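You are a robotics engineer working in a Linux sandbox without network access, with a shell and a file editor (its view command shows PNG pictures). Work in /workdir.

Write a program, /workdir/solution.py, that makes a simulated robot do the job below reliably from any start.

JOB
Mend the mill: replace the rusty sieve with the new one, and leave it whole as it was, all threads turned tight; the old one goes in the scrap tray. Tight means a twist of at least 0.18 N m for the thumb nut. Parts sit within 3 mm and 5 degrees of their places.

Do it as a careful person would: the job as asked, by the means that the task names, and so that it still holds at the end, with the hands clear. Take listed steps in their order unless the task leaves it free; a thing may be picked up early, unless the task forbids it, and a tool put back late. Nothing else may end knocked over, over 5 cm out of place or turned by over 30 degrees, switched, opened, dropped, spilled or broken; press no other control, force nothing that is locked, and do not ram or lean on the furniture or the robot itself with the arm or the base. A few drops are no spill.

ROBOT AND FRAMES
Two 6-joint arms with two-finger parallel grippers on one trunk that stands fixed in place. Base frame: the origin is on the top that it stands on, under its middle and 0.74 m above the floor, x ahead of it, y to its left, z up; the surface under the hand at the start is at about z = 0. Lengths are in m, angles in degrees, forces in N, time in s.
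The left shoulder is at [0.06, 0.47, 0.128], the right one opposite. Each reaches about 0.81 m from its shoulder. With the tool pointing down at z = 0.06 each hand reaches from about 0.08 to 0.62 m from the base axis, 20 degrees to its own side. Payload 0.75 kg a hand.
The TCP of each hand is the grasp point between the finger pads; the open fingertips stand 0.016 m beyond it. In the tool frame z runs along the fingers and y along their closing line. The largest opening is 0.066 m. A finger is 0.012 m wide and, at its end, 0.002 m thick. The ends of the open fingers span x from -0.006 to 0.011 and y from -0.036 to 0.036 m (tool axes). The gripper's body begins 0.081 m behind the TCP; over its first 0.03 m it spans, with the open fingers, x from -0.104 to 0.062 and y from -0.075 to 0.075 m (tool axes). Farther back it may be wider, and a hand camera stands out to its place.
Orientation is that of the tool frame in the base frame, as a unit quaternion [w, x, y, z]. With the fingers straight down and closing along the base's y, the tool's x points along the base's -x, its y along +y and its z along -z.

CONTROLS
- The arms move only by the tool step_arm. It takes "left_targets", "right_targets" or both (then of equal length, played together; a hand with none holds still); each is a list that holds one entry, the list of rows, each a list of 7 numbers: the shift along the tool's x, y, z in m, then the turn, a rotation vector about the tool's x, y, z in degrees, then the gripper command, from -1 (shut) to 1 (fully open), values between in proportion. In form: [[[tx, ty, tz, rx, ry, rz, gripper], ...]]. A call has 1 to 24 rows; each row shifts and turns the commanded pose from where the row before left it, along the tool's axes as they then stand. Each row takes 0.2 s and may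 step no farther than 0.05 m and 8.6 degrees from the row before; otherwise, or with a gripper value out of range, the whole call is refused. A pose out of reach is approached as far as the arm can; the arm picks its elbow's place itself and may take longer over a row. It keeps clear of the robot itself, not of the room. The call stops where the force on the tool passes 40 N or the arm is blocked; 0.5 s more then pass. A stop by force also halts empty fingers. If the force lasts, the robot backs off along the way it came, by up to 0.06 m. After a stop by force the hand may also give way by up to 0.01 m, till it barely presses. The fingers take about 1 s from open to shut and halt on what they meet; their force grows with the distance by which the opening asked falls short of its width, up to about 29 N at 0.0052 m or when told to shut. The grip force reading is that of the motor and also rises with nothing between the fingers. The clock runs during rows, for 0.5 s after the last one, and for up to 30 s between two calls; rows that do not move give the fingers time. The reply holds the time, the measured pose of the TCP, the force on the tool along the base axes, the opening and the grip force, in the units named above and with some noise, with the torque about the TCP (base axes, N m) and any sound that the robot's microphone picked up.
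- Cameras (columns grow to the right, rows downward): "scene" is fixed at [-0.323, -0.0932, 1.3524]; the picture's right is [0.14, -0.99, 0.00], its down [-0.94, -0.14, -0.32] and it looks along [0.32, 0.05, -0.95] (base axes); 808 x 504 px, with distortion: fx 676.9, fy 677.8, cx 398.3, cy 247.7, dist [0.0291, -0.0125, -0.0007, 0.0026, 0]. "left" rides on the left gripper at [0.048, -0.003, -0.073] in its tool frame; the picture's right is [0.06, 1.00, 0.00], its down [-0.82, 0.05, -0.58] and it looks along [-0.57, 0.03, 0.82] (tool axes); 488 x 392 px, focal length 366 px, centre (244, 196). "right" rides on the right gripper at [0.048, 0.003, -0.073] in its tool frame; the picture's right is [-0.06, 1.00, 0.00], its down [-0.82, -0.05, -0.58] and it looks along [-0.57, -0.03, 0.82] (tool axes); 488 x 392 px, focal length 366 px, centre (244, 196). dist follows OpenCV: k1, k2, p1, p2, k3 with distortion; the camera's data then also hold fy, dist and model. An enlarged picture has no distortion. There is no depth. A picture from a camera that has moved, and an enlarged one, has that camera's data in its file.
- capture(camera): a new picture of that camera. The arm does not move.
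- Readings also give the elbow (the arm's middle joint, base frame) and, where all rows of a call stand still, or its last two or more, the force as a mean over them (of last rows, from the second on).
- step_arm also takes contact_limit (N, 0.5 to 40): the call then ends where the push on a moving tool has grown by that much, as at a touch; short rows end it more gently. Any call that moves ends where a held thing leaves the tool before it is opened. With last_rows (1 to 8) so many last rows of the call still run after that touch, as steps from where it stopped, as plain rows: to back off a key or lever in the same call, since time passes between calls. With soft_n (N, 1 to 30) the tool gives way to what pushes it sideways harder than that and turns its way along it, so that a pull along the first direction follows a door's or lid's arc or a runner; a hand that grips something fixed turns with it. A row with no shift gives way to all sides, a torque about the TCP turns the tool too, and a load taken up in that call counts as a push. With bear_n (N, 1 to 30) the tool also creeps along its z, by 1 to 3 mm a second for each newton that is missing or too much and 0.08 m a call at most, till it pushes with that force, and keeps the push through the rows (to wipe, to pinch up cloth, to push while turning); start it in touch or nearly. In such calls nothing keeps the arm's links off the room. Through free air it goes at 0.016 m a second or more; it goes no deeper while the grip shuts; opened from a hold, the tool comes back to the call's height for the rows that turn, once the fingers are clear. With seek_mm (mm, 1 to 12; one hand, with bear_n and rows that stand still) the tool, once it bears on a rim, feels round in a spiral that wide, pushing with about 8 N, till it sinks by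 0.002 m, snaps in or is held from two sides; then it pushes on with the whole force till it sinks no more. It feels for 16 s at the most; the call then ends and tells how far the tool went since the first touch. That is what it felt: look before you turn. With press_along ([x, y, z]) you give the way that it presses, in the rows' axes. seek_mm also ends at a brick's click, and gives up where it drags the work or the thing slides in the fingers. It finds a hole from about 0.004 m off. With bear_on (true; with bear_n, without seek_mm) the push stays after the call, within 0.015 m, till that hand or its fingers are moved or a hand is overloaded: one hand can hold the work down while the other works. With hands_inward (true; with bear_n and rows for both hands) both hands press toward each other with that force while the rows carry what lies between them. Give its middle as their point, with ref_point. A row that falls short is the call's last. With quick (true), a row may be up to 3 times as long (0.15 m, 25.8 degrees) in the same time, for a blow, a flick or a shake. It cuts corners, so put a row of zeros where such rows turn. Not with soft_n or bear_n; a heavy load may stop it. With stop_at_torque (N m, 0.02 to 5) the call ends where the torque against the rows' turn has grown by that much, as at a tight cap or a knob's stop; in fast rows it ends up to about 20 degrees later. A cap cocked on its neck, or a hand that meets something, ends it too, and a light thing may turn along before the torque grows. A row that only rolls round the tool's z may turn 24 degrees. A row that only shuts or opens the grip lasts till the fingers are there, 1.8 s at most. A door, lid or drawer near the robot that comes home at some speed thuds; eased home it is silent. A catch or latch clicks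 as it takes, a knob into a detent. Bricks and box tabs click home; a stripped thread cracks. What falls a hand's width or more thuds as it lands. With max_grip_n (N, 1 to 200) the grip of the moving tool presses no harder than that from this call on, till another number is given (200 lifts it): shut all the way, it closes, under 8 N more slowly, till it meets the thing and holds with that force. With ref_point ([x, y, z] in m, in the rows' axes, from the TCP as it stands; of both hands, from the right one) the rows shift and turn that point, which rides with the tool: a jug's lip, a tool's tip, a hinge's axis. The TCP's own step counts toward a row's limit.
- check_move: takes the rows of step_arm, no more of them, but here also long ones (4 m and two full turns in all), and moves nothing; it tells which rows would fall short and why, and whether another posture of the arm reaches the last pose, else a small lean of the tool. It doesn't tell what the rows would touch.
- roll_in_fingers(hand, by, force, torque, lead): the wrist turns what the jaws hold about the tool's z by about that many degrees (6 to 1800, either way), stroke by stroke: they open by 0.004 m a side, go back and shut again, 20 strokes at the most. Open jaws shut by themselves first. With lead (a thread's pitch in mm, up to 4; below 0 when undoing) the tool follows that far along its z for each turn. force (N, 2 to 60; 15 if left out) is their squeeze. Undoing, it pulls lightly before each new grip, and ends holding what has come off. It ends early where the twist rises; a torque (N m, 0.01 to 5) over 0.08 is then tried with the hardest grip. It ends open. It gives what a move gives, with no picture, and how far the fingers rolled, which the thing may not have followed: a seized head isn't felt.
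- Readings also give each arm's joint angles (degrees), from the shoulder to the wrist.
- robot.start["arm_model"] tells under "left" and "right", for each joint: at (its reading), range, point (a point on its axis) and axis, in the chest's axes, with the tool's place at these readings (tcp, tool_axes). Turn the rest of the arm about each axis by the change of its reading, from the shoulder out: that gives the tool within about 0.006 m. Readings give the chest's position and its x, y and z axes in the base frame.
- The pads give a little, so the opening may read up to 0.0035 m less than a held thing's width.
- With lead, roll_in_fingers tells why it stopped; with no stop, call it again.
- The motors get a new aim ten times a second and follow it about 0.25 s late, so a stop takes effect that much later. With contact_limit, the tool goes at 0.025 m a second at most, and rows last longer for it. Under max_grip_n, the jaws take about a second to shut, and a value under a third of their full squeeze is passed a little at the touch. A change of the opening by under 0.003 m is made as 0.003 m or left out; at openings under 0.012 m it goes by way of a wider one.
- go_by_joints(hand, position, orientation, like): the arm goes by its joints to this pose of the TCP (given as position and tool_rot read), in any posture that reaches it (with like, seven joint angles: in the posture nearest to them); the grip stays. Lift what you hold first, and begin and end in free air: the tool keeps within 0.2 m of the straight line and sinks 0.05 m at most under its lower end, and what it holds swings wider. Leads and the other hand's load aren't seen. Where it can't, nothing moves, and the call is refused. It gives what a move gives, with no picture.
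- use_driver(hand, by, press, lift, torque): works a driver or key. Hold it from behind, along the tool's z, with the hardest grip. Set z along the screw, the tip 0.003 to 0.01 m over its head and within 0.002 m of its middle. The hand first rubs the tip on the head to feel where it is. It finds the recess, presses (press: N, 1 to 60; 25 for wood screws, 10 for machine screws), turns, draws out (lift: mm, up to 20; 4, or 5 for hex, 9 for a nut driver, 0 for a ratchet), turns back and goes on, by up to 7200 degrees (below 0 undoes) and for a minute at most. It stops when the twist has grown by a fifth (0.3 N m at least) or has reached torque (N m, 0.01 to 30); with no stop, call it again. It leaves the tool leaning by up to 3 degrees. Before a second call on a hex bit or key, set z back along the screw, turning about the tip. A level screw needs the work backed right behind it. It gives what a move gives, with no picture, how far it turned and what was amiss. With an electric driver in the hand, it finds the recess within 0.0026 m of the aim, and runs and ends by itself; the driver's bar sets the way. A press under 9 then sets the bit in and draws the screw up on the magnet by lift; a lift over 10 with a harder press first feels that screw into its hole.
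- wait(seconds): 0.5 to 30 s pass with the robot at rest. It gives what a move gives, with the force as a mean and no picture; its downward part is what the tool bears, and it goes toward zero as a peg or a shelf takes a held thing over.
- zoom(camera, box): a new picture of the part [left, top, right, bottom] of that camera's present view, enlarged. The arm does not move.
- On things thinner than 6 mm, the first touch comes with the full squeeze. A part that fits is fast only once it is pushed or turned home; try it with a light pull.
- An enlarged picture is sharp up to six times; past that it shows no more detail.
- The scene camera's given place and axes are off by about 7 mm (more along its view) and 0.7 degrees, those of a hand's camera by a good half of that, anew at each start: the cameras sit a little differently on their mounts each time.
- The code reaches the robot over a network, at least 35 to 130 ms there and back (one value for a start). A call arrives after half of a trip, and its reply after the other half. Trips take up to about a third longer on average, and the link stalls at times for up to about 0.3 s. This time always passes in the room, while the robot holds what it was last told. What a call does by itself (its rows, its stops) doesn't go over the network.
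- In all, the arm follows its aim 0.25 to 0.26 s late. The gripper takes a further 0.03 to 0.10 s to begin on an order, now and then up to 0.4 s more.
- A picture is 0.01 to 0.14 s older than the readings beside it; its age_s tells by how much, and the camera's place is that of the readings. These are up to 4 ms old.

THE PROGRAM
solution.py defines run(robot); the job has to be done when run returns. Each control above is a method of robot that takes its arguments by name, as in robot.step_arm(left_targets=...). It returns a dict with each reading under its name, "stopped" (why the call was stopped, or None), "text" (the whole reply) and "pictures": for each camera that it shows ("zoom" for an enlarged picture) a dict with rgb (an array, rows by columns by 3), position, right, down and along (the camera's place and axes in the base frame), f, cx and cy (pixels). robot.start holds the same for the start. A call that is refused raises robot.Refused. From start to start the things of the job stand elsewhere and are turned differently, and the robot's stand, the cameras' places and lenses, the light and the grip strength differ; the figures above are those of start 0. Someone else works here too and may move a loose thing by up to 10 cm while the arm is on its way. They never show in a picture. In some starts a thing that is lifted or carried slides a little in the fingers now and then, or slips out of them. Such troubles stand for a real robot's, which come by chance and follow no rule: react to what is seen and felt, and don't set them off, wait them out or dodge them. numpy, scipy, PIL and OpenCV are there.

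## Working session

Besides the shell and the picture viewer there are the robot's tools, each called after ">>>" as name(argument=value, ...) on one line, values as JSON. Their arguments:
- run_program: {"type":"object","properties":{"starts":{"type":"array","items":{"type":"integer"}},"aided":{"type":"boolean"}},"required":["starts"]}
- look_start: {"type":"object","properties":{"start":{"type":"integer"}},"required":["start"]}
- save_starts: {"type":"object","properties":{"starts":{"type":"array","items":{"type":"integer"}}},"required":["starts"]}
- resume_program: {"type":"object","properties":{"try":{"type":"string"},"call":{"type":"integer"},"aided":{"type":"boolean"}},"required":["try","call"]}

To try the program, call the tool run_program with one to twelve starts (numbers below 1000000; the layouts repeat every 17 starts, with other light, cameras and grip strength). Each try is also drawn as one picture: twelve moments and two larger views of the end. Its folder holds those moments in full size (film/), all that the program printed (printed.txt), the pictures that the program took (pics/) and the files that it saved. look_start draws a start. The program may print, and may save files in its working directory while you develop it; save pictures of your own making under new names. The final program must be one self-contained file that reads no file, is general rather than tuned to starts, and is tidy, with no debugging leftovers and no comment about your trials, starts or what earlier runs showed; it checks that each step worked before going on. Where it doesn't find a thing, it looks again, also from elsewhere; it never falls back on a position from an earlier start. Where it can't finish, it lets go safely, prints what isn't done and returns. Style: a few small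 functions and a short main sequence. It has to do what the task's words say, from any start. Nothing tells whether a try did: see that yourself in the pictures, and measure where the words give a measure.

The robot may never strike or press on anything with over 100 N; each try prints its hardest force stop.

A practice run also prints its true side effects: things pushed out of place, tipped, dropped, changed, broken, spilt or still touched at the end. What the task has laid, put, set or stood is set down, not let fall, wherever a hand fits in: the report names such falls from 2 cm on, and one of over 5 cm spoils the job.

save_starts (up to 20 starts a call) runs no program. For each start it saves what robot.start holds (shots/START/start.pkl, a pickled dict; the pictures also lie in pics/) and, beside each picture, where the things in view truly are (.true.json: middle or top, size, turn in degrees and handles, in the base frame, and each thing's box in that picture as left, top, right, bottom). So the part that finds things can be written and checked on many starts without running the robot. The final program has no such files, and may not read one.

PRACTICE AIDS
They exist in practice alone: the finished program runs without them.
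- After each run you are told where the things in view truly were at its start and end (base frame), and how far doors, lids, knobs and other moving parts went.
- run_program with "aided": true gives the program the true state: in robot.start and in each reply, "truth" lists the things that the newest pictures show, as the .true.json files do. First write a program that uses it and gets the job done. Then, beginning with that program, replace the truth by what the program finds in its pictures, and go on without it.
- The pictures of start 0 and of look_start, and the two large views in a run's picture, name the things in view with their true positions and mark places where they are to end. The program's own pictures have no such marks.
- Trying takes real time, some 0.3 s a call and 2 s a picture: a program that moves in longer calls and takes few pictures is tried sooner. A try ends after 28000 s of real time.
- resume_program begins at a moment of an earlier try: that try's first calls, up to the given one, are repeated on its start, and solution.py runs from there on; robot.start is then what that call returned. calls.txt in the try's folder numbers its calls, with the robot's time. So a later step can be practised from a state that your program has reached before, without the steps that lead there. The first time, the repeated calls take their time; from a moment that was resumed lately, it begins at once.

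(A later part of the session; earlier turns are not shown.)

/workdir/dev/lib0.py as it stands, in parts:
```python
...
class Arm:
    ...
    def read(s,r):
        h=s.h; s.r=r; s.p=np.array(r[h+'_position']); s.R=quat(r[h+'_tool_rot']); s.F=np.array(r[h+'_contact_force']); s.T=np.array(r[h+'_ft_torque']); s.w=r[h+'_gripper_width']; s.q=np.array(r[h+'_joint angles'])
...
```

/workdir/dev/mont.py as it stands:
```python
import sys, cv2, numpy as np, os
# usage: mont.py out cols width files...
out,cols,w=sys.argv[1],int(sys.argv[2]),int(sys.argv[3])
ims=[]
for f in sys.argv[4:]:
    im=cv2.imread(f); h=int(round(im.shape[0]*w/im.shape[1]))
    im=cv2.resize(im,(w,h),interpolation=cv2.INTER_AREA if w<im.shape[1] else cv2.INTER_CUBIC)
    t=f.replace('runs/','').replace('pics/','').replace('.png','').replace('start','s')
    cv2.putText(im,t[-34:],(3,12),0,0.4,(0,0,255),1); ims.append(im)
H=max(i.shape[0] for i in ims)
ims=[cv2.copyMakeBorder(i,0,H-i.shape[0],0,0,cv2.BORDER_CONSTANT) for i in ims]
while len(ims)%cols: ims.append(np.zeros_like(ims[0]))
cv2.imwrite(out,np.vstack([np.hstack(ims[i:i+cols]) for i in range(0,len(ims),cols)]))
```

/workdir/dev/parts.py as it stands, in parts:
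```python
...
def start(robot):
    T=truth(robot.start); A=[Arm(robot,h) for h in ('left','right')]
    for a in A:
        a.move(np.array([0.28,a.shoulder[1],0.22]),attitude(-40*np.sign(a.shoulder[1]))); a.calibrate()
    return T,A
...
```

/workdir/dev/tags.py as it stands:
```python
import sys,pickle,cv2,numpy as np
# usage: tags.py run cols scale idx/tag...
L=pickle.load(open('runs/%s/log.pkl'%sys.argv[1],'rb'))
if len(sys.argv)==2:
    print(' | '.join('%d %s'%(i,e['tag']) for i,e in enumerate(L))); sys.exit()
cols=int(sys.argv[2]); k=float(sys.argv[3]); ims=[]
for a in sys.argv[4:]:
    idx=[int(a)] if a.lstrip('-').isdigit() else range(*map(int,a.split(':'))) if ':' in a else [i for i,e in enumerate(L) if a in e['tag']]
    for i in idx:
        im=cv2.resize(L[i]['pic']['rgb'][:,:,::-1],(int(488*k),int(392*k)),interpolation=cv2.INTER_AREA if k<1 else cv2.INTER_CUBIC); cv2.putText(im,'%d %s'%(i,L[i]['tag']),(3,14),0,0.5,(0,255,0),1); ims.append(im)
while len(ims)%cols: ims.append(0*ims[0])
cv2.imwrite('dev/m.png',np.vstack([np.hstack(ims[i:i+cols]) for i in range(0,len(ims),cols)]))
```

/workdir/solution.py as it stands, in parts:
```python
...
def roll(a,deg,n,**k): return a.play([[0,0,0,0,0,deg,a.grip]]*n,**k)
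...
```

View /workdir/dev/m.png

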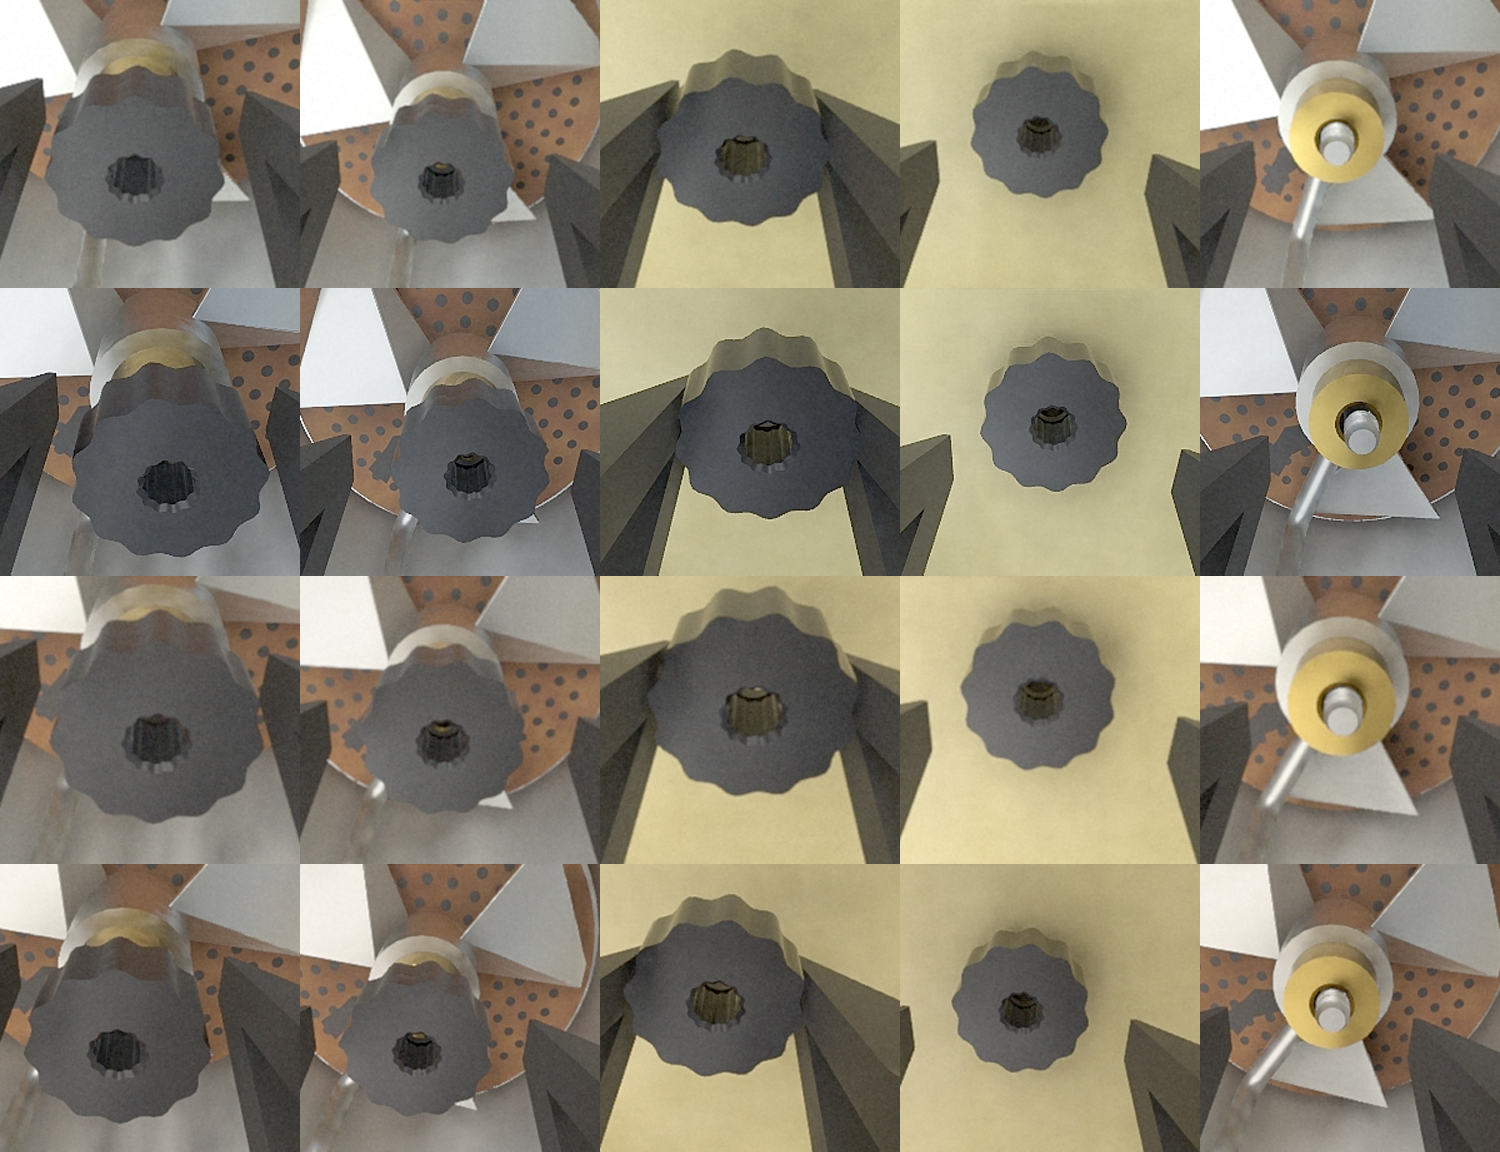

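```bash
cd /workdir; python3 - <<'E'
import pickle,numpy as np,json,glob
np.set_printoptions(precision=3,suppress=True,linewidth=200)
d=pickle.load(open('shots/0/start.pkl','rb'))
m=d['arm_model']['left']
for k in m: print(k,m[k])
print(d['pictures']['scene'].keys())
for s in range(17):
    t=json.load(open(glob.glob('shots/%d/pics/*scene.true.json'%s)[0]))
    T={x['name']:x for x in t}
    g=lambda n:np.array(T[n].get('centre',T[n].get('top')))[:2] if n in T else np.zeros(2)*np.nan
    m=g('thumb nut') if 'thumb nut' in T else g('rusty sieve')
    D=lambda p:'%.2f/%.2f'%(np.linalg.norm(p-[.06,.47]),np.linalg.norm(p-[.06,-.47]))
    print(s,'mill',m,D(m),'knob',T['paddle crank']['yaw'],'sieve',g('new sieve'),D(g('new sieve')),'tray',g('scrap tray'),D(g('scrap tray')),'leaf',g('food mill leaflet'),'cam',np.round(pickle.load(open('shots/%d/start.pkl'%s,'rb'))['pictures']['scene']['position'],2))
E
python3 dev/mont.py dev/m.png 4 400 $(for s in 1 2 5 6 8 9 10 11 13 14 15 16; do ls shots/$s/pics/*scene.png; done)
```

```text
at [50.02, 9.11, 0.0, 63.3, 0.0, 108.28, 49.9]
range [[-175.0, 175.0], [-104.0, 70.0], [0.0, 0.0], [2.0, 178.0], [-175.0, 175.0], [-105.0, 126.0], [-175.0, 175.0]]
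point [[0.06, 0.47, -0.048], [0.06, 0.47, 0.0], [0.06, 0.47, 0.0], [0.1283, 0.3886, 0.2868], [0.2508, 0.2425, 0.3473], [0.312, 0.1694, 0.3775], [0.3112, 0.1704, 0.2728]]
axis [[0.0, 0.0, -1.0], [0.7663, 0.6425, 0.0], [0.0, 0.0, 0.0], [0.7663, 0.6425, 0.0], [-0.6125, 0.7304, -0.3023], [0.7663, 0.6425, 0.0], [0.0077, -0.0091, 0.9999]]
slides [False, False, False, False, False, False, False]
tcp [0.3106, 0.1713, 0.1778]
tool_axes [[-1.0, 0.0013, 0.0069], [0.0014, 1.0, 0.0091], [-0.0069, 0.0091, -0.9999]]
dict_keys(['position', 'right', 'down', 'along', 'f', 'cx', 'cy', 'fy', 'dist', 'model', 'age_s', 'rgb'])Traceback (most recent call last):
  File "<stdin>", line 9, in <module>
TypeError: string indices must be integers, not 'str'
```

View /workdir/dev/m.png

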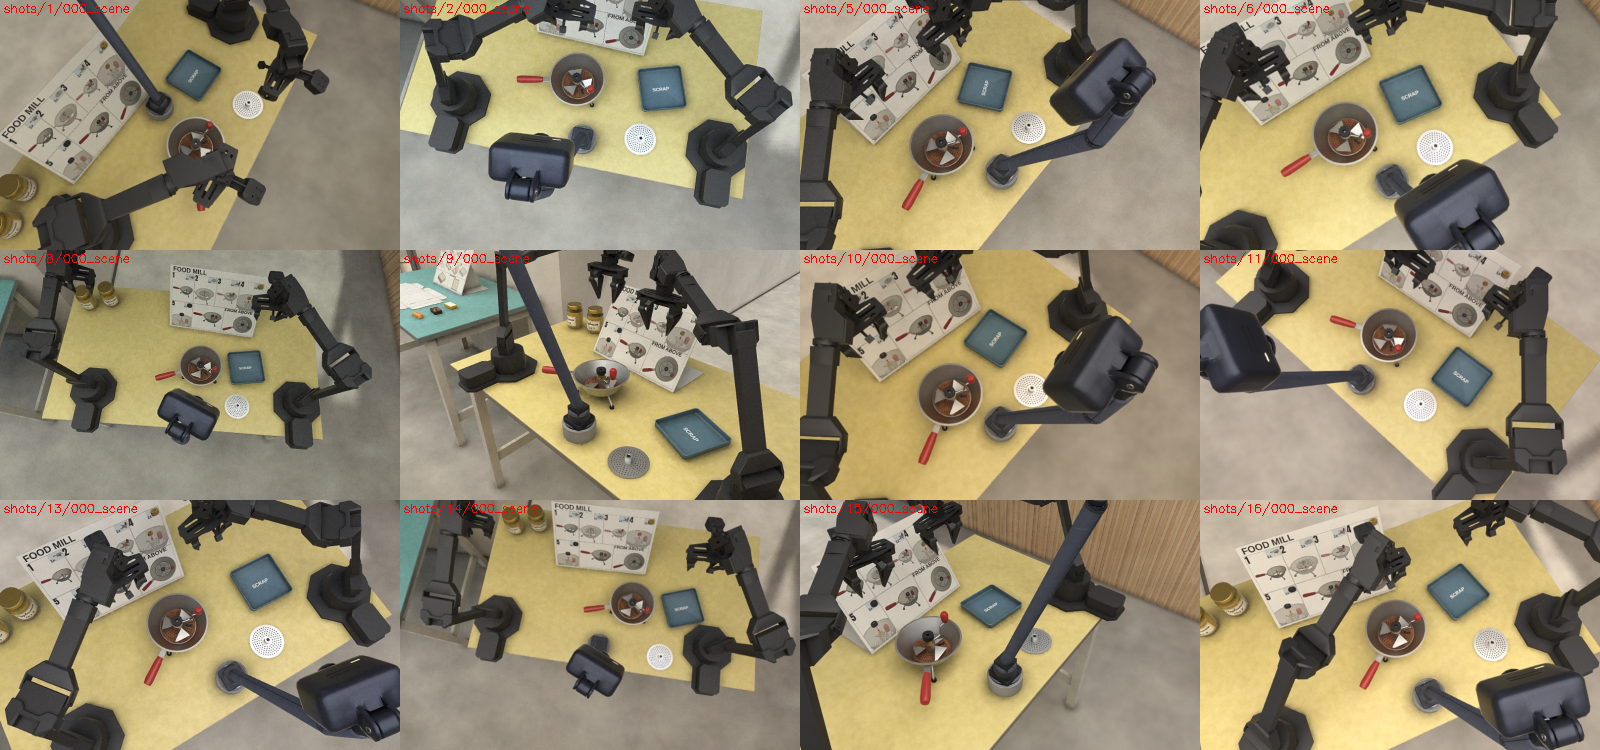

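```bash
cd /workdir; mkdir -p src; cat > src/a_head.py <<'E'
"""Mend the food mill: take it apart, swap the sieve and put it together again.

Places are base-frame points in metres and angles are in degrees. The place of
a thing is the middle of its foot. A heading is the way in which a hand's
camera looks, seen from above.
"""
from dataclasses import dataclass
from typing import Callable

import cv2
import numpy as np
from scipy.spatial.transform import Rotation

UP = np.array([0.0, 0.0, 1.0])
FLAT = np.array([1.0, 1.0, 0.0])
WORKSPACE = np.array([[-0.2, -0.65], [0.6, 0.65]])


class Failed(Exception):
    """A step did not work."""


# ---------------------------------------------------------------- geometry

def turn(vector):
    return Rotation.from_rotvec(vector, degrees=True).as_matrix()


def turn_of(matrix):
    return Rotation.from_matrix(matrix).as_rotvec(degrees=True)


def unit(vector):
    return vector / np.linalg.norm(vector, axis=-1, keepdims=True)


def span(vector):
    """Length as seen from above."""
    return np.hypot(vector[..., 0], vector[..., 1])


def bearing(vector):
    return np.degrees(np.arctan2(vector[1], vector[0]))


def toward(heading):
    return turn(heading * UP)[:, 0]


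def wrap(angle):
    return (angle + 180) % 360 - 180


def tilt(axes):
    return np.degrees(np.arccos(np.clip(axes[2, 2], -1, 1)))


def attitude(heading, lean=0.0):
    """Tool axes with the fingers down, their tips leaning toward the heading."""
    return turn(heading * UP) @ turn([0, 180 - lean, 0])


E
cat > src/b_vision.py <<'E'
# ---------------------------------------------------------------- pictures

class View:
    """A picture as grey, yellowness and redness, with its camera's pose."""

    def __init__(self, picture):
        self.f = picture["f"]
        self.centre = np.array([picture["cx"], picture["cy"]]) - 0.5
        self.eye = np.array(picture["position"])
        self.axes = np.array([picture[k] for k in ("right", "down", "along")]).T
        rgb = cv2.GaussianBlur(picture["rgb"].astype(np.float32), (0, 0), 0.75) + 12
        red, green, blue = cv2.split(np.log(rgb))
        self.tones = cv2.merge([rgb.mean(axis=2), green - blue, red - green])
        self.clear = np.ones_like(red)

    def project(self, points):
        seen = (points - self.eye) @ self.axes
        return self.centre + self.f * seen[..., :2] / np.maximum(seen[..., 2:], 1e-3)

    def sample(self, pixels, blur=0.0):
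        """The tones at these pixels, and whether each is in clear view."""
        tones = cv2.GaussianBlur(self.tones, (0, 0), blur) if blur > 0.5 else self.tones
        maps = pixels.astype(np.float32), None, cv2.INTER_LINEAR
        return cv2.remap(tones, *maps), cv2.remap(self.clear, *maps) > 0.99

    def plan(self, corners, level, cell):
        """The picture laid on a level grid: its points, tones and what is in view."""
        x, y = np.meshgrid(*(np.arange(*ends, cell) for ends in corners.T[:2]))
        points = np.dstack([x, y, np.full_like(x, level)])
        blur = 0.3 * cell * self.f / max(self.eye[2] - level, 0.05)
        return points, *self.sample(self.project(points), blur)


# An outline has a row for each point: its place, its tangent and the kind of
# change that the picture shows across it.
ANY, LIGHTER, DARKER, YELLOWER = range(4)


def circle(radius, level, kind=ANY, count=96, lobes=0.0):
    angle = np.linspace(0, 2 * np.pi, count, endpoint=False)
    radius = radius + lobes * np.cos(12 * angle)
    points = np.c_[radius * np.cos(angle), radius * np.sin(angle), np.full(count, level)]
    tangents = unit(np.roll(points, -1, axis=0) - np.roll(points, 1, axis=0))
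    return np.c_[points, tangents, np.full(count, kind)]


def line(start, end, kind, count=20):
    points = start + np.linspace(0.12, 0.88, count)[:, None] * (end - start)
    return np.c_[points, np.tile(unit(end - start), (count, 1)), np.full(count, kind)]


def find_edges(view, pixels, normals, kinds, reach):
    """Along each normal: how far off the best edge is, its weight, and if it is in view."""
    steps = np.arange(-reach - 1.5, reach + 1.6, 0.5)
    tones, clear = view.sample(pixels[:, None] + steps[:, None] * normals[:, None])
    clear, steps = clear[:, 4:] & clear[:, :-4], steps[2:-2]
    grey, yellow, red = np.moveaxis(tones[:, 4:] - tones[:, :-4], 2, 0)
    grey = grey / (cv2.blur(tones[..., 0], (13, 1))[:, 2:-2] + 1)
    changes = [np.sqrt(grey ** 2 + yellow ** 2 + red ** 2), grey, -grey, yellow - np.maximum(red, 0)]
    rows = np.arange(len(pixels))
    change = np.stack(changes)[kinds.astype(int), rows] * clear
    middle = change[:, 1:-1]
    peaks = (middle >= change[:, :-2]) & (middle > change[:, 2:]) & clear[:, 2:] & clear[:, :-2]
    score = np.sqrt(np.maximum(middle, 0)) * peaks * np.exp(-0.5 * (steps[1:-1] / reach) ** 2)
    best = score.argmax(axis=1) + 1
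    before, peak, after = (change[rows, best + k] for k in (-1, 0, 1))
    between = np.clip((after - before) / np.maximum(2 * peak - before - after, 1e-6), -1, 1)
    weights = np.clip((peak - 0.04) / 0.08, 0, 1) * (score.max(axis=1) > 0)
    return steps[best] + 0.25 * between, weights, clear[:, len(steps) // 2]


@dataclass
class Fit:
    place: np.ndarray
    axes: np.ndarray
    quality: float  # share of the outline in view that lies on an edge
    seen: float  # share of the outline in view


def fit_outline(view, outline, place, axes, slack, reaches):
    """Shift and turn an outline, by about the slack, onto the picture's edges."""
    def pose(change):
        change = change * slack
        return place + change[:3], turn(change[3:]) @ axes

    def pixels(change, along=0.0):
        origin, frame = pose(change)
        return view.project(origin + (outline[:, :3] + along * outline[:, 3:6]) @ frame.T)

    change = np.zeros(6)
    for reach in reaches:
        now = pixels(change)
        normals = unit(pixels(change, 1e-4) - now)[:, ::-1] * [-1, 1]
        off, weights, seen = find_edges(view, now, normals, outline[:, 6], reach)
        slopes = np.array([((pixels(change + 1e-3 * e) - now) * normals).sum(axis=1) * 1e3
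                           for e in np.eye(6)])
        step = np.zeros(6)
        for scale in np.geomspace(reach, max(reach / 8, 0.4), 6):
            trust = 0.3 * weights / (1 + ((off - step @ slopes) / scale) ** 2) ** 2 / scale ** 2
            step = np.linalg.solve(slopes * trust @ slopes.T + np.eye(6),
                                   slopes * trust @ off - change)
        change += step
    hits = (abs(off - step @ slopes) < 0.8) & (weights > 0.2)
    return Fit(*pose(change), hits.sum() / max(seen.sum(), 20), seen.mean())


def roundness(tones, clear, radius):
    """For each cell of a plan, the share of a circle round it that runs along edges."""
    tones = np.dstack([np.log(tones[..., 0] + 1), tones[..., 1:]])
    clear = cv2.erode(clear.astype(np.float32), np.ones((5, 5)))
    slope = (cv2.Sobel(tones, -1, 1, 0, ksize=5) + 1j * cv2.Sobel(tones, -1, 0, 1, ksize=5)) / 128
    grain = clear * (slope ** 2).sum(axis=2) / ((abs(slope) ** 2).sum(axis=2) + 0.03 ** 2)
    y, x = np.mgrid[-radius - 1:radius + 2, -radius - 1:radius + 2]
    ring = np.maximum(1 - abs(np.hypot(x, y) - radius), 0)
    ring /= ring.sum()
    wanted = ring * np.exp(2j * np.arctan2(y, x))
    total = [cv2.filter2D(np.float32(image), -1, kernel, borderType=cv2.BORDER_CONSTANT)
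             for image, kernel in ((grain.real, wanted.real), (grain.imag, wanted.imag), (clear, ring))]
    return (total[0] + total[1]) / np.maximum(total[2], 0.7)


def share(mask, clear, radius):
    """For each cell of a plan, the share of the disc round it that the mask covers."""
    disc = np.float32(cv2.getStructuringElement(cv2.MORPH_ELLIPSE, (2 * radius + 1,) * 2))
    covered, seen = (cv2.filter2D(np.float32(m), -1, disc / disc.sum(), borderType=cv2.BORDER_CONSTANT)
                     for m in (mask & clear, clear))
    return covered / np.maximum(seen, 0.7)


def spot(view, thing, level, corners=WORKSPACE):
    """Where a disc of the thing's size and colour stands on this level, and how sure that is."""
    cells = 14
    points, tones, clear = view.plan(corners, level + thing.face, thing.radius / cells)
    coloured = share(thing.colour(*cv2.split(tones)), clear, cells - 1)
    score = roundness(tones, clear, cells) * np.minimum(coloured / 0.7, 1)
    best = np.unravel_index(score.argmax(), score.shape)
    return points[best] - thing.face * UP, score[best]


E
cat > dev/off.py <<'E'
import pickle,json,glob,cv2,numpy as np
np.set_printoptions(precision=2,suppress=True,linewidth=220)
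for f in sorted(glob.glob('/workdir/src/[a-c]_*.py')): exec(open(f).read())
def scene(s):
    d=pickle.load(open('/workdir/shots/%d/start.pkl'%s,'rb'))['pictures']['scene']
    K=np.array([[d['f'],0,d['cx']],[0,d['fy'],d['cy']],[0,0,1]]); d=dict(d); d['rgb']=cv2.undistort(d['rgb'],K,np.array(d['dist'],float))
    t=json.load(open(glob.glob('/workdir/shots/%d/pics/*scene.true.json'%s)[0]))
    t=[v for v in t.values() if isinstance(v,list)][0]
    v=View(d); v.rgb=d['rgb']; return v,{x['name']:x for x in t}
def corners(width,side): return np.array([[0.0121,0.0104,-0.004],[0.0087,0,0.016],[-0.0018,0,0.016],[-0.0089,0.0019,-0.004]])*[1,side,1]+[0,side*width/2,0]
def hand(e):
    v=View(e['pic']); v.rgb=e['pic']['rgb']; v.eye,v.axes=e['eye'],e['axes']
    if e['h']!='scene':
      for side in (-1,1):
        U,A,B,L=v.project(e['p']+corners(e['w'],side)@e['R'].T); U=A+(U-A)*4; L=B+(L-B)*4
        cv2.fillPoly(v.clear,[np.int32([U,A,B,L,[U[0],L[1]]])],0)
      v.clear=cv2.erode(v.clear,np.ones((7,7)))
    return v
def log(r): return pickle.load(open('/workdir/runs/%s/log.pkl'%r,'rb'))
def draw(view,O,p,R,k=1,im=None,col=(0,255,0)):
    if im is None: im=cv2.resize(view.rgb[:,:,::-1],None,fx=k,fy=k,interpolation=cv2.INTER_CUBIC)
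    for u in view.project(p+O[:,:3]@R.T):
        u=np.round((u+.5)*k-.5).astype(int)
        if 0<=u[0]<im.shape[1] and 0<=u[1]<im.shape[0]: cv2.circle(im,tuple(map(int,u)),1 if k>1 else 0,col,-1)
    return im
def grid(ims,cols,name='/workdir/dev/m.png'):
    ims=list(ims)
    while len(ims)%cols: ims.append(0*ims[0])
    cv2.imwrite(name,np.vstack([np.hstack(ims[i:i+cols]) for i in range(0,len(ims),cols)]))
E
cat > dev/t2.py <<'E'
exec(open('/workdir/dev/off.py').read())
def col(v,c,r,z):
    P=c*FLAT+circle(r,z)[:,:3]; t,ok=v.sample(v.project(P)[None]); return np.median(t[ok],0)
A={}
for s in range(17):
    v,T=scene(s); g=lambda n:np.array(T[n]['centre'])
    m=g('rusty sieve') if 'rusty sieve' in T else g('thumb nut'); y=T['food mill bowl']['yaw']
    for k,a in dict(table=(g('new sieve'),.07,0),sieve=(g('new sieve'),.051,.004),tray=(g('scrap tray'),.06,.004),rust=(m,.05,.04),bowl=(m,.08,.07),knob=(m+.075*toward(y-20),.003,.12),handle=(m+.17*toward(y+200),.003,.08)).items(): A.setdefault('scene '+k,[]).append(col(v,*a))
for s in (16,12,13,3,4,7):
    L=log('011_start%d'%s); m=L[5]['mill'][0]; T={t['name']:t for t in L[2]['truth']}; y=T['food mill bowl']['yaw']
    for k,(i,*a) in dict(table=(2,m,.14,0),rust=(2,m,.05,.04),bowl=(2,m,.08,.07),knob=(2,m+.075*toward(y-20),.003,.12),nut=(5,m,.011,.103),nut_t=(28,L[27]['p'],.01,.02),table2=(28,L[27]['p'],.04,0),brass=(30,L[30]['mill'][0],.009,.084),hub=(30,L[30]['mill'][0],.0145,.072),sieve=(64,L[66]['p'],.05,.005)).items(): A.setdefault('hand '+k,[]).append(col(hand(L[i]),*a))
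for k,a in A.items(): print(k,np.min(a,0),np.median(a,0),np.max(a,0))
E
python3 dev/t2.py 2>&1 | tail -20
```

```text
scene table [161.37   0.2    0.  ] [189.79   0.36   0.09] [241.3    0.42   0.12]
scene sieve [141.68   0.    -0.03] [210.24   0.04   0.01] [252.42   0.29   0.06]
scene tray [94.57 -0.12 -0.24] [109.97  -0.07  -0.18] [150.42  -0.01  -0.14]
scene rust [69.84  0.07  0.03] [87.25  0.14  0.17] [113.39   0.26   0.31]
scene bowl [76.35  0.06  0.05] [92.71  0.11  0.09] [133.12   0.19   0.2 ]
scene knob [74.74  0.05  0.01] [99.35  0.13  0.4 ] [176.3    0.33   0.97]
scene handle [75.3   0.03  0.06] [120.51   0.31   0.41] [191.66   0.44   0.86]
hand table [114.41   0.05  -0.01] [121.57   0.1    0.04] [158.12   0.13   0.08]
hand rust [67.15  0.05  0.03] [75.52  0.11  0.09] [90.75  0.2   0.26]
hand bowl [80.94  0.03 -0.01] [89.74  0.1   0.04] [121.02   0.14   0.09]
hand knob [61.37  0.05 -0.14] [72.83  0.07  0.85] [102.25   0.15   0.98]
hand nut [54.1  -0.06 -0.05] [67.05  0.   -0.01] [73.    0.03  0.03]
hand nut_t [47.03 -0.05 -0.05] [57.14  0.02 -0.  ] [70.09  0.04  0.04]
hand table2 [130.01   0.34   0.03] [162.87   0.41   0.08] [171.19   0.43   0.11]
hand brass [120.73   0.68   0.14] [131.4    0.75   0.19] [170.34   0.76   0.22]
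hand hub [124.79   0.09   0.01] [138.78   0.15   0.05] [162.3    0.16   0.09]
hand sieve [109.9    0.03  -0.01] [124.47   0.07   0.03] [179.9    0.36   0.05]
```

```bash
cd /workdir; cat > src/c_things.py <<'E'
# ---------------------------------------------------------------- things

def is_table(grey, yellow, red):
    return (yellow > 0.22) & (yellow < 0.62) & (red > -0.06) & (red < 0.2) & (grey > 70)


def is_steel(grey, yellow, red):
    return (yellow < 0.25) & (abs(red) < 0.13) & (grey > 80)


def is_brass(grey, yellow, red):
    return (yellow + red > 0.72) & (red < 0.5 * yellow)


def is_rust(grey, yellow, red):
    return (red > 0.18) & (red < 0.65) & (red > 0.6 * yellow)


def is_black(grey, yellow, red):
    return (grey < 100) & (yellow < 0.2) & (abs(red) < 0.12)


def is_blue(grey, yellow, red):
    return (red < -0.09) & (yellow < 0.05)


def is_red(grey, yellow, red):
    return red > 0.45 + 0.7 * np.maximum(yellow, 0)


def is_bowl(grey, yellow, red):
    return ((yellow < 0.27) & (red > -0.07) & (grey > 60)) | is_rust(grey, yellow, red)


@dataclass(frozen=True, eq=False)
class Thing:
    """A round thing. It is found by its face, a level disc, and gripped below its top."""
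    name: str
    colour: Callable
    radius: float
    face: float
    outline: np.ndarray = None
    width: float = 0.0
    top: float = 0.0
    depth: float = 0.0
    seat: float = 0.0  # height of its foot in the mill


def sieve(name, colour):
    outline = np.vstack([circle(0.056, 0.004, count=160), circle(0.011, 0.024, count=40)])
    return Thing(name, colour, 0.056, 0.004, outline, width=0.022, top=0.024, depth=0.014, seat=0.036)


POST_TOP = 0.091
PITCH = 0.00125
MILL = Thing("mill", is_bowl, 0.0955, 0.084,
             np.vstack([circle(0.0962, 0.084, count=120), circle(0.0904, 0.0842, count=120),
                        circle(0.0588, 0.0361, DARKER)]))
TRAY = Thing("scrap tray", is_blue, 0.082, 0.02)
NUT = Thing("thumb nut", is_black, 0.0155, 0.019, circle(0.01545, 0.019, count=144, lobes=0.00055),
            width=0.031, top=0.019, depth=0.014, seat=0.082)
COLLAR = Thing("brass collar", is_brass, 0.012, 0.012, circle(0.012, 0.012),
               width=0.024, top=0.012, depth=0.008, seat=0.070)
CRANK = Thing("crank", is_steel, 0.0155, 0.030, circle(0.0155, 0.030),
              width=0.031, top=0.030, depth=0.009, seat=0.040)
OLD_SIEVE = sieve("rusty sieve", is_rust)
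NEW_SIEVE = sieve("new sieve", is_steel)


E
cat > dev/t3.py <<'E'
exec(open('/workdir/dev/off.py').read())
import time
def two(view,thing,level,corners=WORKSPACE):
    p,s=spot(view,thing,level,corners); keep=view.clear.copy()
    cv2.fillPoly(view.clear,[np.int32(view.project(p+circle(thing.radius*1.3,thing.face)[:,:3]))],0)
    q,t=spot(view,thing,level,corners); view.clear=keep
    return p,s,t
if __name__=='__main__':
  t0=time.time()
  for s in range(17):
    v,T=scene(s); g=lambda n:np.array(T[n]['centre'])
    m=g('rusty sieve') if 'rusty sieve' in T else g('thumb nut'); o=[]
    for th,tr in ((MILL,m),(NEW_SIEVE,g('new sieve')),(TRAY,g('scrap tray'))):
        p,a,b=two(v,th,0); o.append('%s %4.0f %4.0f s %.2f/%.2f'%(th.name,*((p-tr)[:2]*1e3),a,b))
    print(s,' | '.join(o))
  print(time.time()-t0)
  for s in (16,12,13,3,4,7):
    L=log('011_start%d'%s); o=[]
    for th,i,tr in ((MILL,2,L[2]['mill'][0]),(MILL,3,L[3]['mill'][0]),(MILL,50,L[50]['mill'][0]),(NUT,29,L[27]['p']),(NUT,28,L[27]['p']),(NEW_SIEVE,63,L[66]['p'])):
        p,a,b=two(hand(L[i]),th,0); o.append('%s %3.0f %3.0f s %.2f/%.2f'%(th.name[-4:],*((p-tr)[:2]*1e3),a,b))
    print(s,' | '.join(o))
  print(time.time()-t0)
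E
python3 dev/t3.py
```

```text
0 mill   41  -14 s 0.92/0.64 | new sieve   30  -17 s 0.92/0.56 | scrap tray   30  -18 s 0.72/-0.00
1 mill -215 -397 s 0.56/0.47 | new sieve   11    0 s 0.96/0.59 | scrap tray   15   -0 s 0.73/-0.00
2 mill   14  -10 s 0.94/0.58 | new sieve    7   -5 s 0.94/0.60 | scrap tray    2   -7 s 0.74/0.10
3 mill    5    4 s 0.95/0.62 | new sieve   -5    8 s 0.95/0.51 | scrap tray  -11    5 s 0.71/0.00
4 mill   10   11 s 0.95/0.66 | new sieve   15   20 s 0.64/0.63 | scrap tray   11   20 s 0.71/0.01
5 mill    7    9 s 0.94/0.46 | new sieve    2   14 s 0.94/0.56 | scrap tray   -2   15 s 0.72/0.00
6 mill   11   -3 s 0.95/0.43 | new sieve    6    1 s 0.95/0.79 | scrap tray    3    1 s 0.72/-0.00
7 mill   14    5 s 0.95/0.62 | new sieve   12    6 s 0.95/0.68 | scrap tray    9    5 s 0.72/0.00
8 mill   16   -0 s 0.91/0.41 | new sieve   16    3 s 0.95/0.72 | scrap tray   11    3 s 0.71/0.03
9 mill    9  -25 s 0.66/0.43 | new sieve    8  -18 s 0.96/0.48 | scrap tray   -3  -38 s 0.67/0.01
10 mill    5    4 s 0.93/0.37 | new sieve  379  -74 s 0.77/0.71 | scrap tray   -6   16 s 0.72/0.00
11 mill    4  -10 s 0.94/0.62 | new sieve   -1   -6 s 0.95/0.68 | scrap tray   -2  -10 s 0.72/-0.00
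12 mill   15   -3 s 0.93/0.58 | new sieve    8   -1 s 0.91/0.65 | scrap tray    7   -0 s 0.72/0.01
13 mill   11  -11 s 0.95/0.59 | new sieve   12  -11 s 0.94/0.70 | scrap tray   12   -8 s 0.73/-0.00
14 mill  -13  -16 s 0.93/0.43 | new sieve  -18  -11 s 0.94/0.64 | scrap tray  -15   -6 s 0.71/0.00
15 mill   -8  -11 s 0.73/0.42 | new sieve  -19   -7 s 0.57/0.42 | scrap tray  -21    8 s 0.67/0.00
16 mill    8   -7 s 0.96/0.49 | new sieve    8  -13 s 0.91/0.70 | scrap tray    3   -4 s 0.72/0.00
1.6243951320648193
16 mill   5   1 s 0.49/0.04 | mill   8  -2 s 0.46/0.18 | mill   3  -3 s 0.70/0.10 |  nut   3   4 s 0.88/0.26 |  nut   3   2 s 0.87/0.00 | ieve  -2   1 s 0.90/0.05
12 mill  -3  -3 s 0.67/0.14 | mill  -2  -5 s 0.47/0.33 | mill 204 104 s 0.33/0.25 |  nut   1   4 s 0.86/0.26 |  nut   2   3 s 0.86/0.20 | ieve -35 -19 s 0.54/0.20
13 mill   3   0 s 0.46/0.08 | mill  10   2 s 0.42/0.21 | mill  11  -2 s 0.78/0.30 |  nut   5   5 s 0.89/0.37 |  nut   5   5 s 0.87/0.20 | ieve  -2   1 s 0.94/0.37
3 mill 185 -100 s 0.45/0.31 | mill   7  -0 s 0.42/0.31 | mill  -4 -17 s 0.45/0.35 |  nut  -2   4 s 0.90/0.56 |  nut  -1   4 s 0.89/0.00 | ieve  -2  -1 s 0.96/0.37
4 mill   8  -4 s 0.64/0.26 | mill  11   2 s 0.48/0.34 | mill   2   1 s 0.73/0.37 |  nut  -3   4 s 0.89/0.35 |  nut  -3   3 s 0.87/0.15 | ieve   2  -1 s 0.87/0.39
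7 mill   9  -4 s 0.61/0.09 | mill   7  -1 s 0.49/0.29 | mill   6   1 s 0.71/0.10 |  nut  -1   7 s 0.89/0.28 |  nut  -1   6 s 0.88/0.00 | ieve  -4   2 s 0.92/0.12
8.04070496559143
```

```bash
cd /workdir; python3 - <<'E'
s=open('src/b_vision.py').read()
i=s.index('def roundness')
s=s[:i]+'''def ring_mean(values, clear, inner, outer, waves=0):
    """For each cell of a plan, the mean of the values on a ring round it."""
    y, x = np.mgrid[-outer:outer + 1, -outer:outer + 1]
    ring = np.clip(np.minimum(np.hypot(x, y) - inner, outer - np.hypot(x, y)) + 1, 0, 1)
    ring /= ring.sum()
    angle = waves * np.arctan2(y, x)

    def total(image, kernel):
        return cv2.filter2D(np.float32(image * clear), -1, kernel, borderType=cv2.BORDER_CONSTANT)

    found = total(np.real(values), ring * np.cos(angle))
    if waves:
        found += total(np.imag(values), ring * np.sin(angle))
    return found / np.maximum(total(1.0, ring), 0.65)


def spot(view, thing, level, corners=WORKSPACE):
    """Where a disc of the thing's size and colour stands on this level, and how sure that is."""
    cells = 14
    points, tones, clear = view.plan(corners, level + thing.face, thing.radius / cells)
    grey, yellow, red = cv2.split(tones)
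    clear = cv2.erode(np.float32(clear), np.ones((5, 5)))
    tones = np.dstack([np.log(grey + 1), yellow, red])
    slope = (cv2.Sobel(tones, -1, 1, 0, ksize=5) + 1j * cv2.Sobel(tones, -1, 0, 1, ksize=5)) / 128
    grain = (slope ** 2).sum(axis=2) / ((abs(slope) ** 2).sum(axis=2) + 0.03 ** 2)
    edged = ring_mean(grain, clear, cells, cells, waves=2)
    coloured = ring_mean(thing.colour(grey, yellow, red), clear, 0, cells - 1)
    apart = ring_mean(is_table(grey, yellow, red) | is_blue(grey, yellow, red), clear, cells + 1, cells + 5)
    score = edged * np.minimum(coloured / 0.6, 1) * np.minimum(apart / thing.apart, 1)
    best = np.unravel_index(score.argmax(), score.shape)
    return points[best] - thing.face * UP, score[best]


'''
open('src/b_vision.py','w').write(s)
s=open('src/c_things.py').read()
s=s.replace("    seat: float = 0.0  # height of its foot in the mill\n","    seat: float = 0.0  # height of its foot in the mill\n    apart: float = 0.5  # share of the ground that shows round its face\n")
open('src/c_things.py','w').write(s)
E
python3 dev/t3.py
```

```text
0 mill   41  -14 s 0.92/0.64 | new sieve   30  -17 s 0.92/0.40 | scrap tray   30  -18 s 0.72/0.00
1 mill -215 -397 s 0.66/0.47 | new sieve   11    0 s 0.96/0.39 | scrap tray   15   -0 s 0.73/-0.00
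2 mill   14  -10 s 0.94/0.63 | new sieve    7   -5 s 0.94/0.64 | scrap tray    2   -7 s 0.74/0.07
3 mill    5    4 s 0.95/0.64 | new sieve   -5    8 s 0.95/0.46 | scrap tray  -11    5 s 0.71/0.00
4 mill   10   11 s 0.95/0.70 | new sieve   15   20 s 0.64/0.50 | scrap tray   11   20 s 0.71/0.00
5 mill    7    9 s 0.94/0.41 | new sieve    2   14 s 0.94/0.59 | scrap tray   -2   15 s 0.72/0.00
6 mill   11   -3 s 0.95/0.50 | new sieve    6    1 s 0.95/0.79 | scrap tray    3    1 s 0.72/0.00
7 mill   14    5 s 0.95/0.62 | new sieve   12    6 s 0.95/0.50 | scrap tray    9    5 s 0.72/0.00
8 mill   16   -0 s 0.91/0.38 | new sieve   16    3 s 0.95/0.58 | scrap tray   11    3 s 0.71/0.03
9 mill    9  -25 s 0.66/0.33 | new sieve    8  -18 s 0.96/0.54 | scrap tray   -3  -38 s 0.67/0.00
10 mill    5    4 s 0.93/0.33 | new sieve    3   14 s 0.71/0.63 | scrap tray   -6   16 s 0.72/-0.00
11 mill    4  -10 s 0.94/0.61 | new sieve   -1   -6 s 0.95/0.58 | scrap tray   -2  -10 s 0.72/-0.00
12 mill   15   -3 s 0.93/0.64 | new sieve    8   -1 s 0.91/0.60 | scrap tray    7   -0 s 0.72/0.01
13 mill   11  -11 s 0.95/0.59 | new sieve   12  -11 s 0.94/0.70 | scrap tray   12   -8 s 0.73/-0.00
14 mill  -13  -16 s 0.93/0.49 | new sieve  -18  -11 s 0.94/0.59 | scrap tray  -15   -6 s 0.71/0.00
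15 mill   -8  -11 s 0.73/0.36 | new sieve  -19   -7 s 0.57/0.49 | scrap tray  -21    8 s 0.67/0.00
16 mill    8   -7 s 0.96/0.54 | new sieve    8  -13 s 0.91/0.70 | scrap tray    3   -4 s 0.72/0.00
1.9820473194122314
16 mill   5   1 s 0.51/0.04 | mill   8  -2 s 0.49/0.20 | mill   3  -3 s 0.76/0.02 |  nut   3   4 s 0.88/0.11 |  nut   3   2 s 0.87/0.00 | ieve  -2  -3 s 0.93/0.05
12 mill  -3  -3 s 0.72/0.12 | mill  -2  -5 s 0.50/0.29 | mill 149 254 s 0.21/0.19 |  nut   1   4 s 0.86/0.19 |  nut   2   3 s 0.86/0.23 | ieve -35 -19 s 0.58/0.16
13 mill   3   0 s 0.50/0.03 | mill  10   2 s 0.45/0.23 | mill   4   5 s 0.83/0.27 |  nut   5   5 s 0.89/0.13 |  nut   5   5 s 0.87/0.18 | ieve  -2   1 s 0.94/0.36
3 mill 185 -107 s 0.43/0.34 | mill  -0  -7 s 0.32/0.31 | mill  -4 -10 s 0.43/0.35 |  nut  -2   4 s 0.90/0.12 |  nut  -1   4 s 0.89/0.00 | ieve  -2  -1 s 0.96/0.37
4 mill   8  -4 s 0.69/0.12 | mill   5  -5 s 0.47/0.30 | mill   2   1 s 0.79/0.39 |  nut  -3   4 s 0.89/0.15 |  nut  -3   3 s 0.87/0.12 | ieve  -2  -1 s 0.94/0.17
7 mill   9  -4 s 0.66/0.04 | mill   7  -1 s 0.53/0.29 | mill   6   1 s 0.76/0.03 |  nut  -1   7 s 0.89/0.11 |  nut  -1   6 s 0.88/0.00 | ieve  -4   2 s 0.93/0.06
10.137745380401611
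```

```bash
cd /workdir; python3 - <<'E'
s=open('src/b_vision.py').read()
s=s.replace("    best = np.unravel_index(score.argmax(), score.shape)\n    return points[best]","    for place, radius in ROBOT_FEET:\n        score *= span(points - place) > radius + thing.radius - 0.03\n    best = np.unravel_index(score.argmax(), score.shape)\n    return points[best]")
open('src/b_vision.py','w').write(s)
s=open('src/a_head.py').read()
s=s.replace("[0.6, 0.65]])\n","[0.6, 0.65]])\nROBOT_FEET = [([0, 0, 0], 0.06), ([0.06, 0.47, 0], 0.1), ([0.06, -0.47, 0], 0.1)]\n")
open('src/a_head.py','w').write(s)
E
sed -i 's/return p,s,t/FP.append((view,thing,q,t)); return p,s,t/; s/^import time/import time; FP=[]/' dev/t3.py; cat >> dev/t3.py <<'E'
  FP.sort(key=lambda x:-x[3]); ims=[]
  for v,th,q,t in FP[:8]:
    im=draw(v,circle(th.radius,th.face,count=400),q,np.eye(3)); u=v.project(q).astype(int); im=cv2.getRectSubPix(im,(300,240),tuple(map(float,u))); cv2.putText(im,'%s %.2f'%(th.name,t),(3,14),0,.5,(0,0,255)); ims.append(im)
  for s,i in ((3,2),(3,50),(12,50),(16,2)): ims.append(cv2.resize(log('011_start%d'%s)[i]['pic']['rgb'][:,:,::-1],(300,240)))
  grid(ims,4)
E
python3 dev/t3.py | head -17
```

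```text
0 mill   41  -14 s 0.92/0.57 | new sieve   30  -17 s 0.92/0.40 | scrap tray   30  -18 s 0.72/0.00
1 mill   24   -1 s 0.47/0.37 | new sieve   11    0 s 0.96/0.37 | scrap tray   15   -0 s 0.73/-0.00
2 mill   14  -10 s 0.94/0.44 | new sieve    7   -5 s 0.94/0.43 | scrap tray    2   -7 s 0.74/0.07
3 mill    5    4 s 0.95/0.64 | new sieve   -5    8 s 0.95/0.40 | scrap tray  -11    5 s 0.71/0.00
4 mill   10   11 s 0.95/0.70 | new sieve   15   20 s 0.64/0.50 | scrap tray   11   20 s 0.71/0.00
5 mill    7    9 s 0.94/0.41 | new sieve    2   14 s 0.94/0.41 | scrap tray   -2   15 s 0.72/0.00
6 mill   11   -3 s 0.95/0.32 | new sieve    6    1 s 0.95/0.48 | scrap tray    3    1 s 0.72/0.00
7 mill   14    5 s 0.95/0.47 | new sieve   12    6 s 0.95/0.40 | scrap tray    9    5 s 0.72/0.00
8 mill   16   -0 s 0.91/0.36 | new sieve   16    3 s 0.95/0.58 | scrap tray   11    3 s 0.71/0.01
9 mill    9  -25 s 0.66/0.33 | new sieve    8  -18 s 0.96/0.40 | scrap tray   -3  -38 s 0.67/0.00
10 mill    5    4 s 0.93/0.33 | new sieve    3   14 s 0.71/0.63 | scrap tray   -6   16 s 0.72/-0.00
11 mill    4  -10 s 0.94/0.46 | new sieve   -1   -6 s 0.95/0.50 | scrap tray   -2  -10 s 0.72/-0.00
12 mill   15   -3 s 0.93/0.55 | new sieve    8   -1 s 0.91/0.60 | scrap tray    7   -0 s 0.72/0.01
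13 mill   11  -11 s 0.95/0.59 | new sieve   12  -11 s 0.94/0.59 | scrap tray   12   -8 s 0.73/-0.00
14 mill  -13  -16 s 0.93/0.32 | new sieve  -18  -11 s 0.94/0.59 | scrap tray  -15   -6 s 0.71/0.00
15 mill   -8  -11 s 0.73/0.36 | new sieve  -19   -7 s 0.57/0.28 | scrap tray  -21    8 s 0.67/0.00
16 mill    8   -7 s 0.96/0.41 | new sieve    8  -13 s 0.91/0.35 | scrap tray    3   -4 s 0.72/0.00
```

View /workdir/dev/m.png

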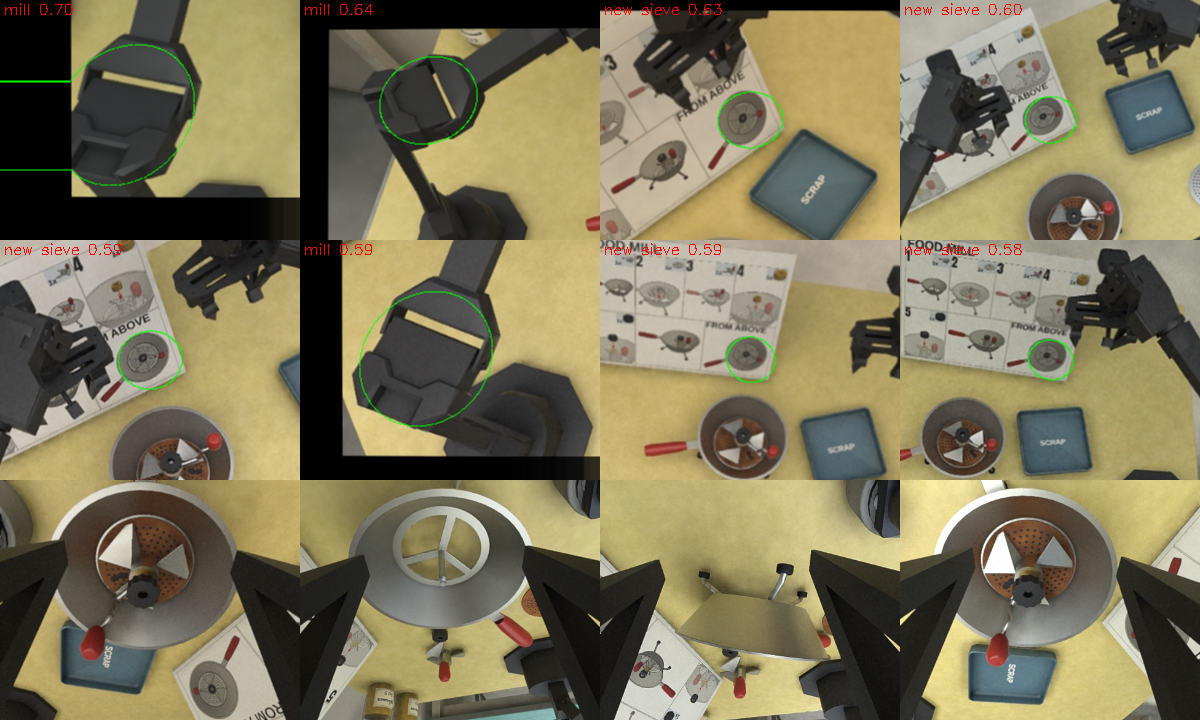

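```bash
cd /workdir; grep -A9 -m1 'shut paddle crank' runs/011_start12/printed.txt | cut -c1-330; python3 dev/tags.py 011_start12 3 0.8 34 40 43 44 45 46
```

```text
148.8 left shut paddle crank p [154.5  52.9  70.6] F [ 0.  -2.7  5.7] T [ 0.34 -0.15 -0.02] w 0.0189 31.6 j7 -33.7 
   true paddle crank [0.283, 0.333, 0.048] -112.0 0 [0.0, 0.096]
  glide 0.0,0.0,79.3|4,6 0.1,-4.0,74.0|-10,-8 0.2,-2.8,64.9|-13,-8 -0.0,-0.8,54.4|-14,-10 -0.1,0.5,45.9|-18,-10 -0.2,1.1,36.2|-20,-11 -0.4,2.4,22.9|-19,-10 -0.0,0.0,10.3|-18,-10 -0.1,1.3,0.2|-19,-10
   true paddle crank [0.283, 0.333, 0.048] -112.0 0 [0.0, 0.096]
   true food mill bowl [0.158, 0.109, 0.046] -90.0 0 [0.0, 0.091]
  glide -0.4,1.5,-31.0|4,7 -0.5,0.3,-24.2|3,7 -0.6,0.2,-18.2|3,7 -0.8,0.3,-12.7|4,8 -0.6,1.7,-10.6|8,23 -0.2,2.1,-8.0|11,23 -0.1,2.1,-2.4|11,26 -0.1,2.1,-0.8|12,27 -0.1,2.0,-0.3|12,26 0.0,1.7,0.8|11,24 0.1,0.7,1.1|10,21
171.2 left down p [ 28.7 216.8  21.5] F [ 0.7 -9.1 18.2] T [-0.18  0.06  0.01] w 0.0188 32.4 j7 -13.7 
   true paddle crank [0.283, 0.333, 0.048] -112.0 0 [0.0, 0.096]
   true paddle crank [0.283, 0.333, 0.048] -112.0 0 [0.0, 0.096]
mill [169.37  65.34 104.02] [-0.33  0.12  0.  ] 0.07 0.13 0.78
```

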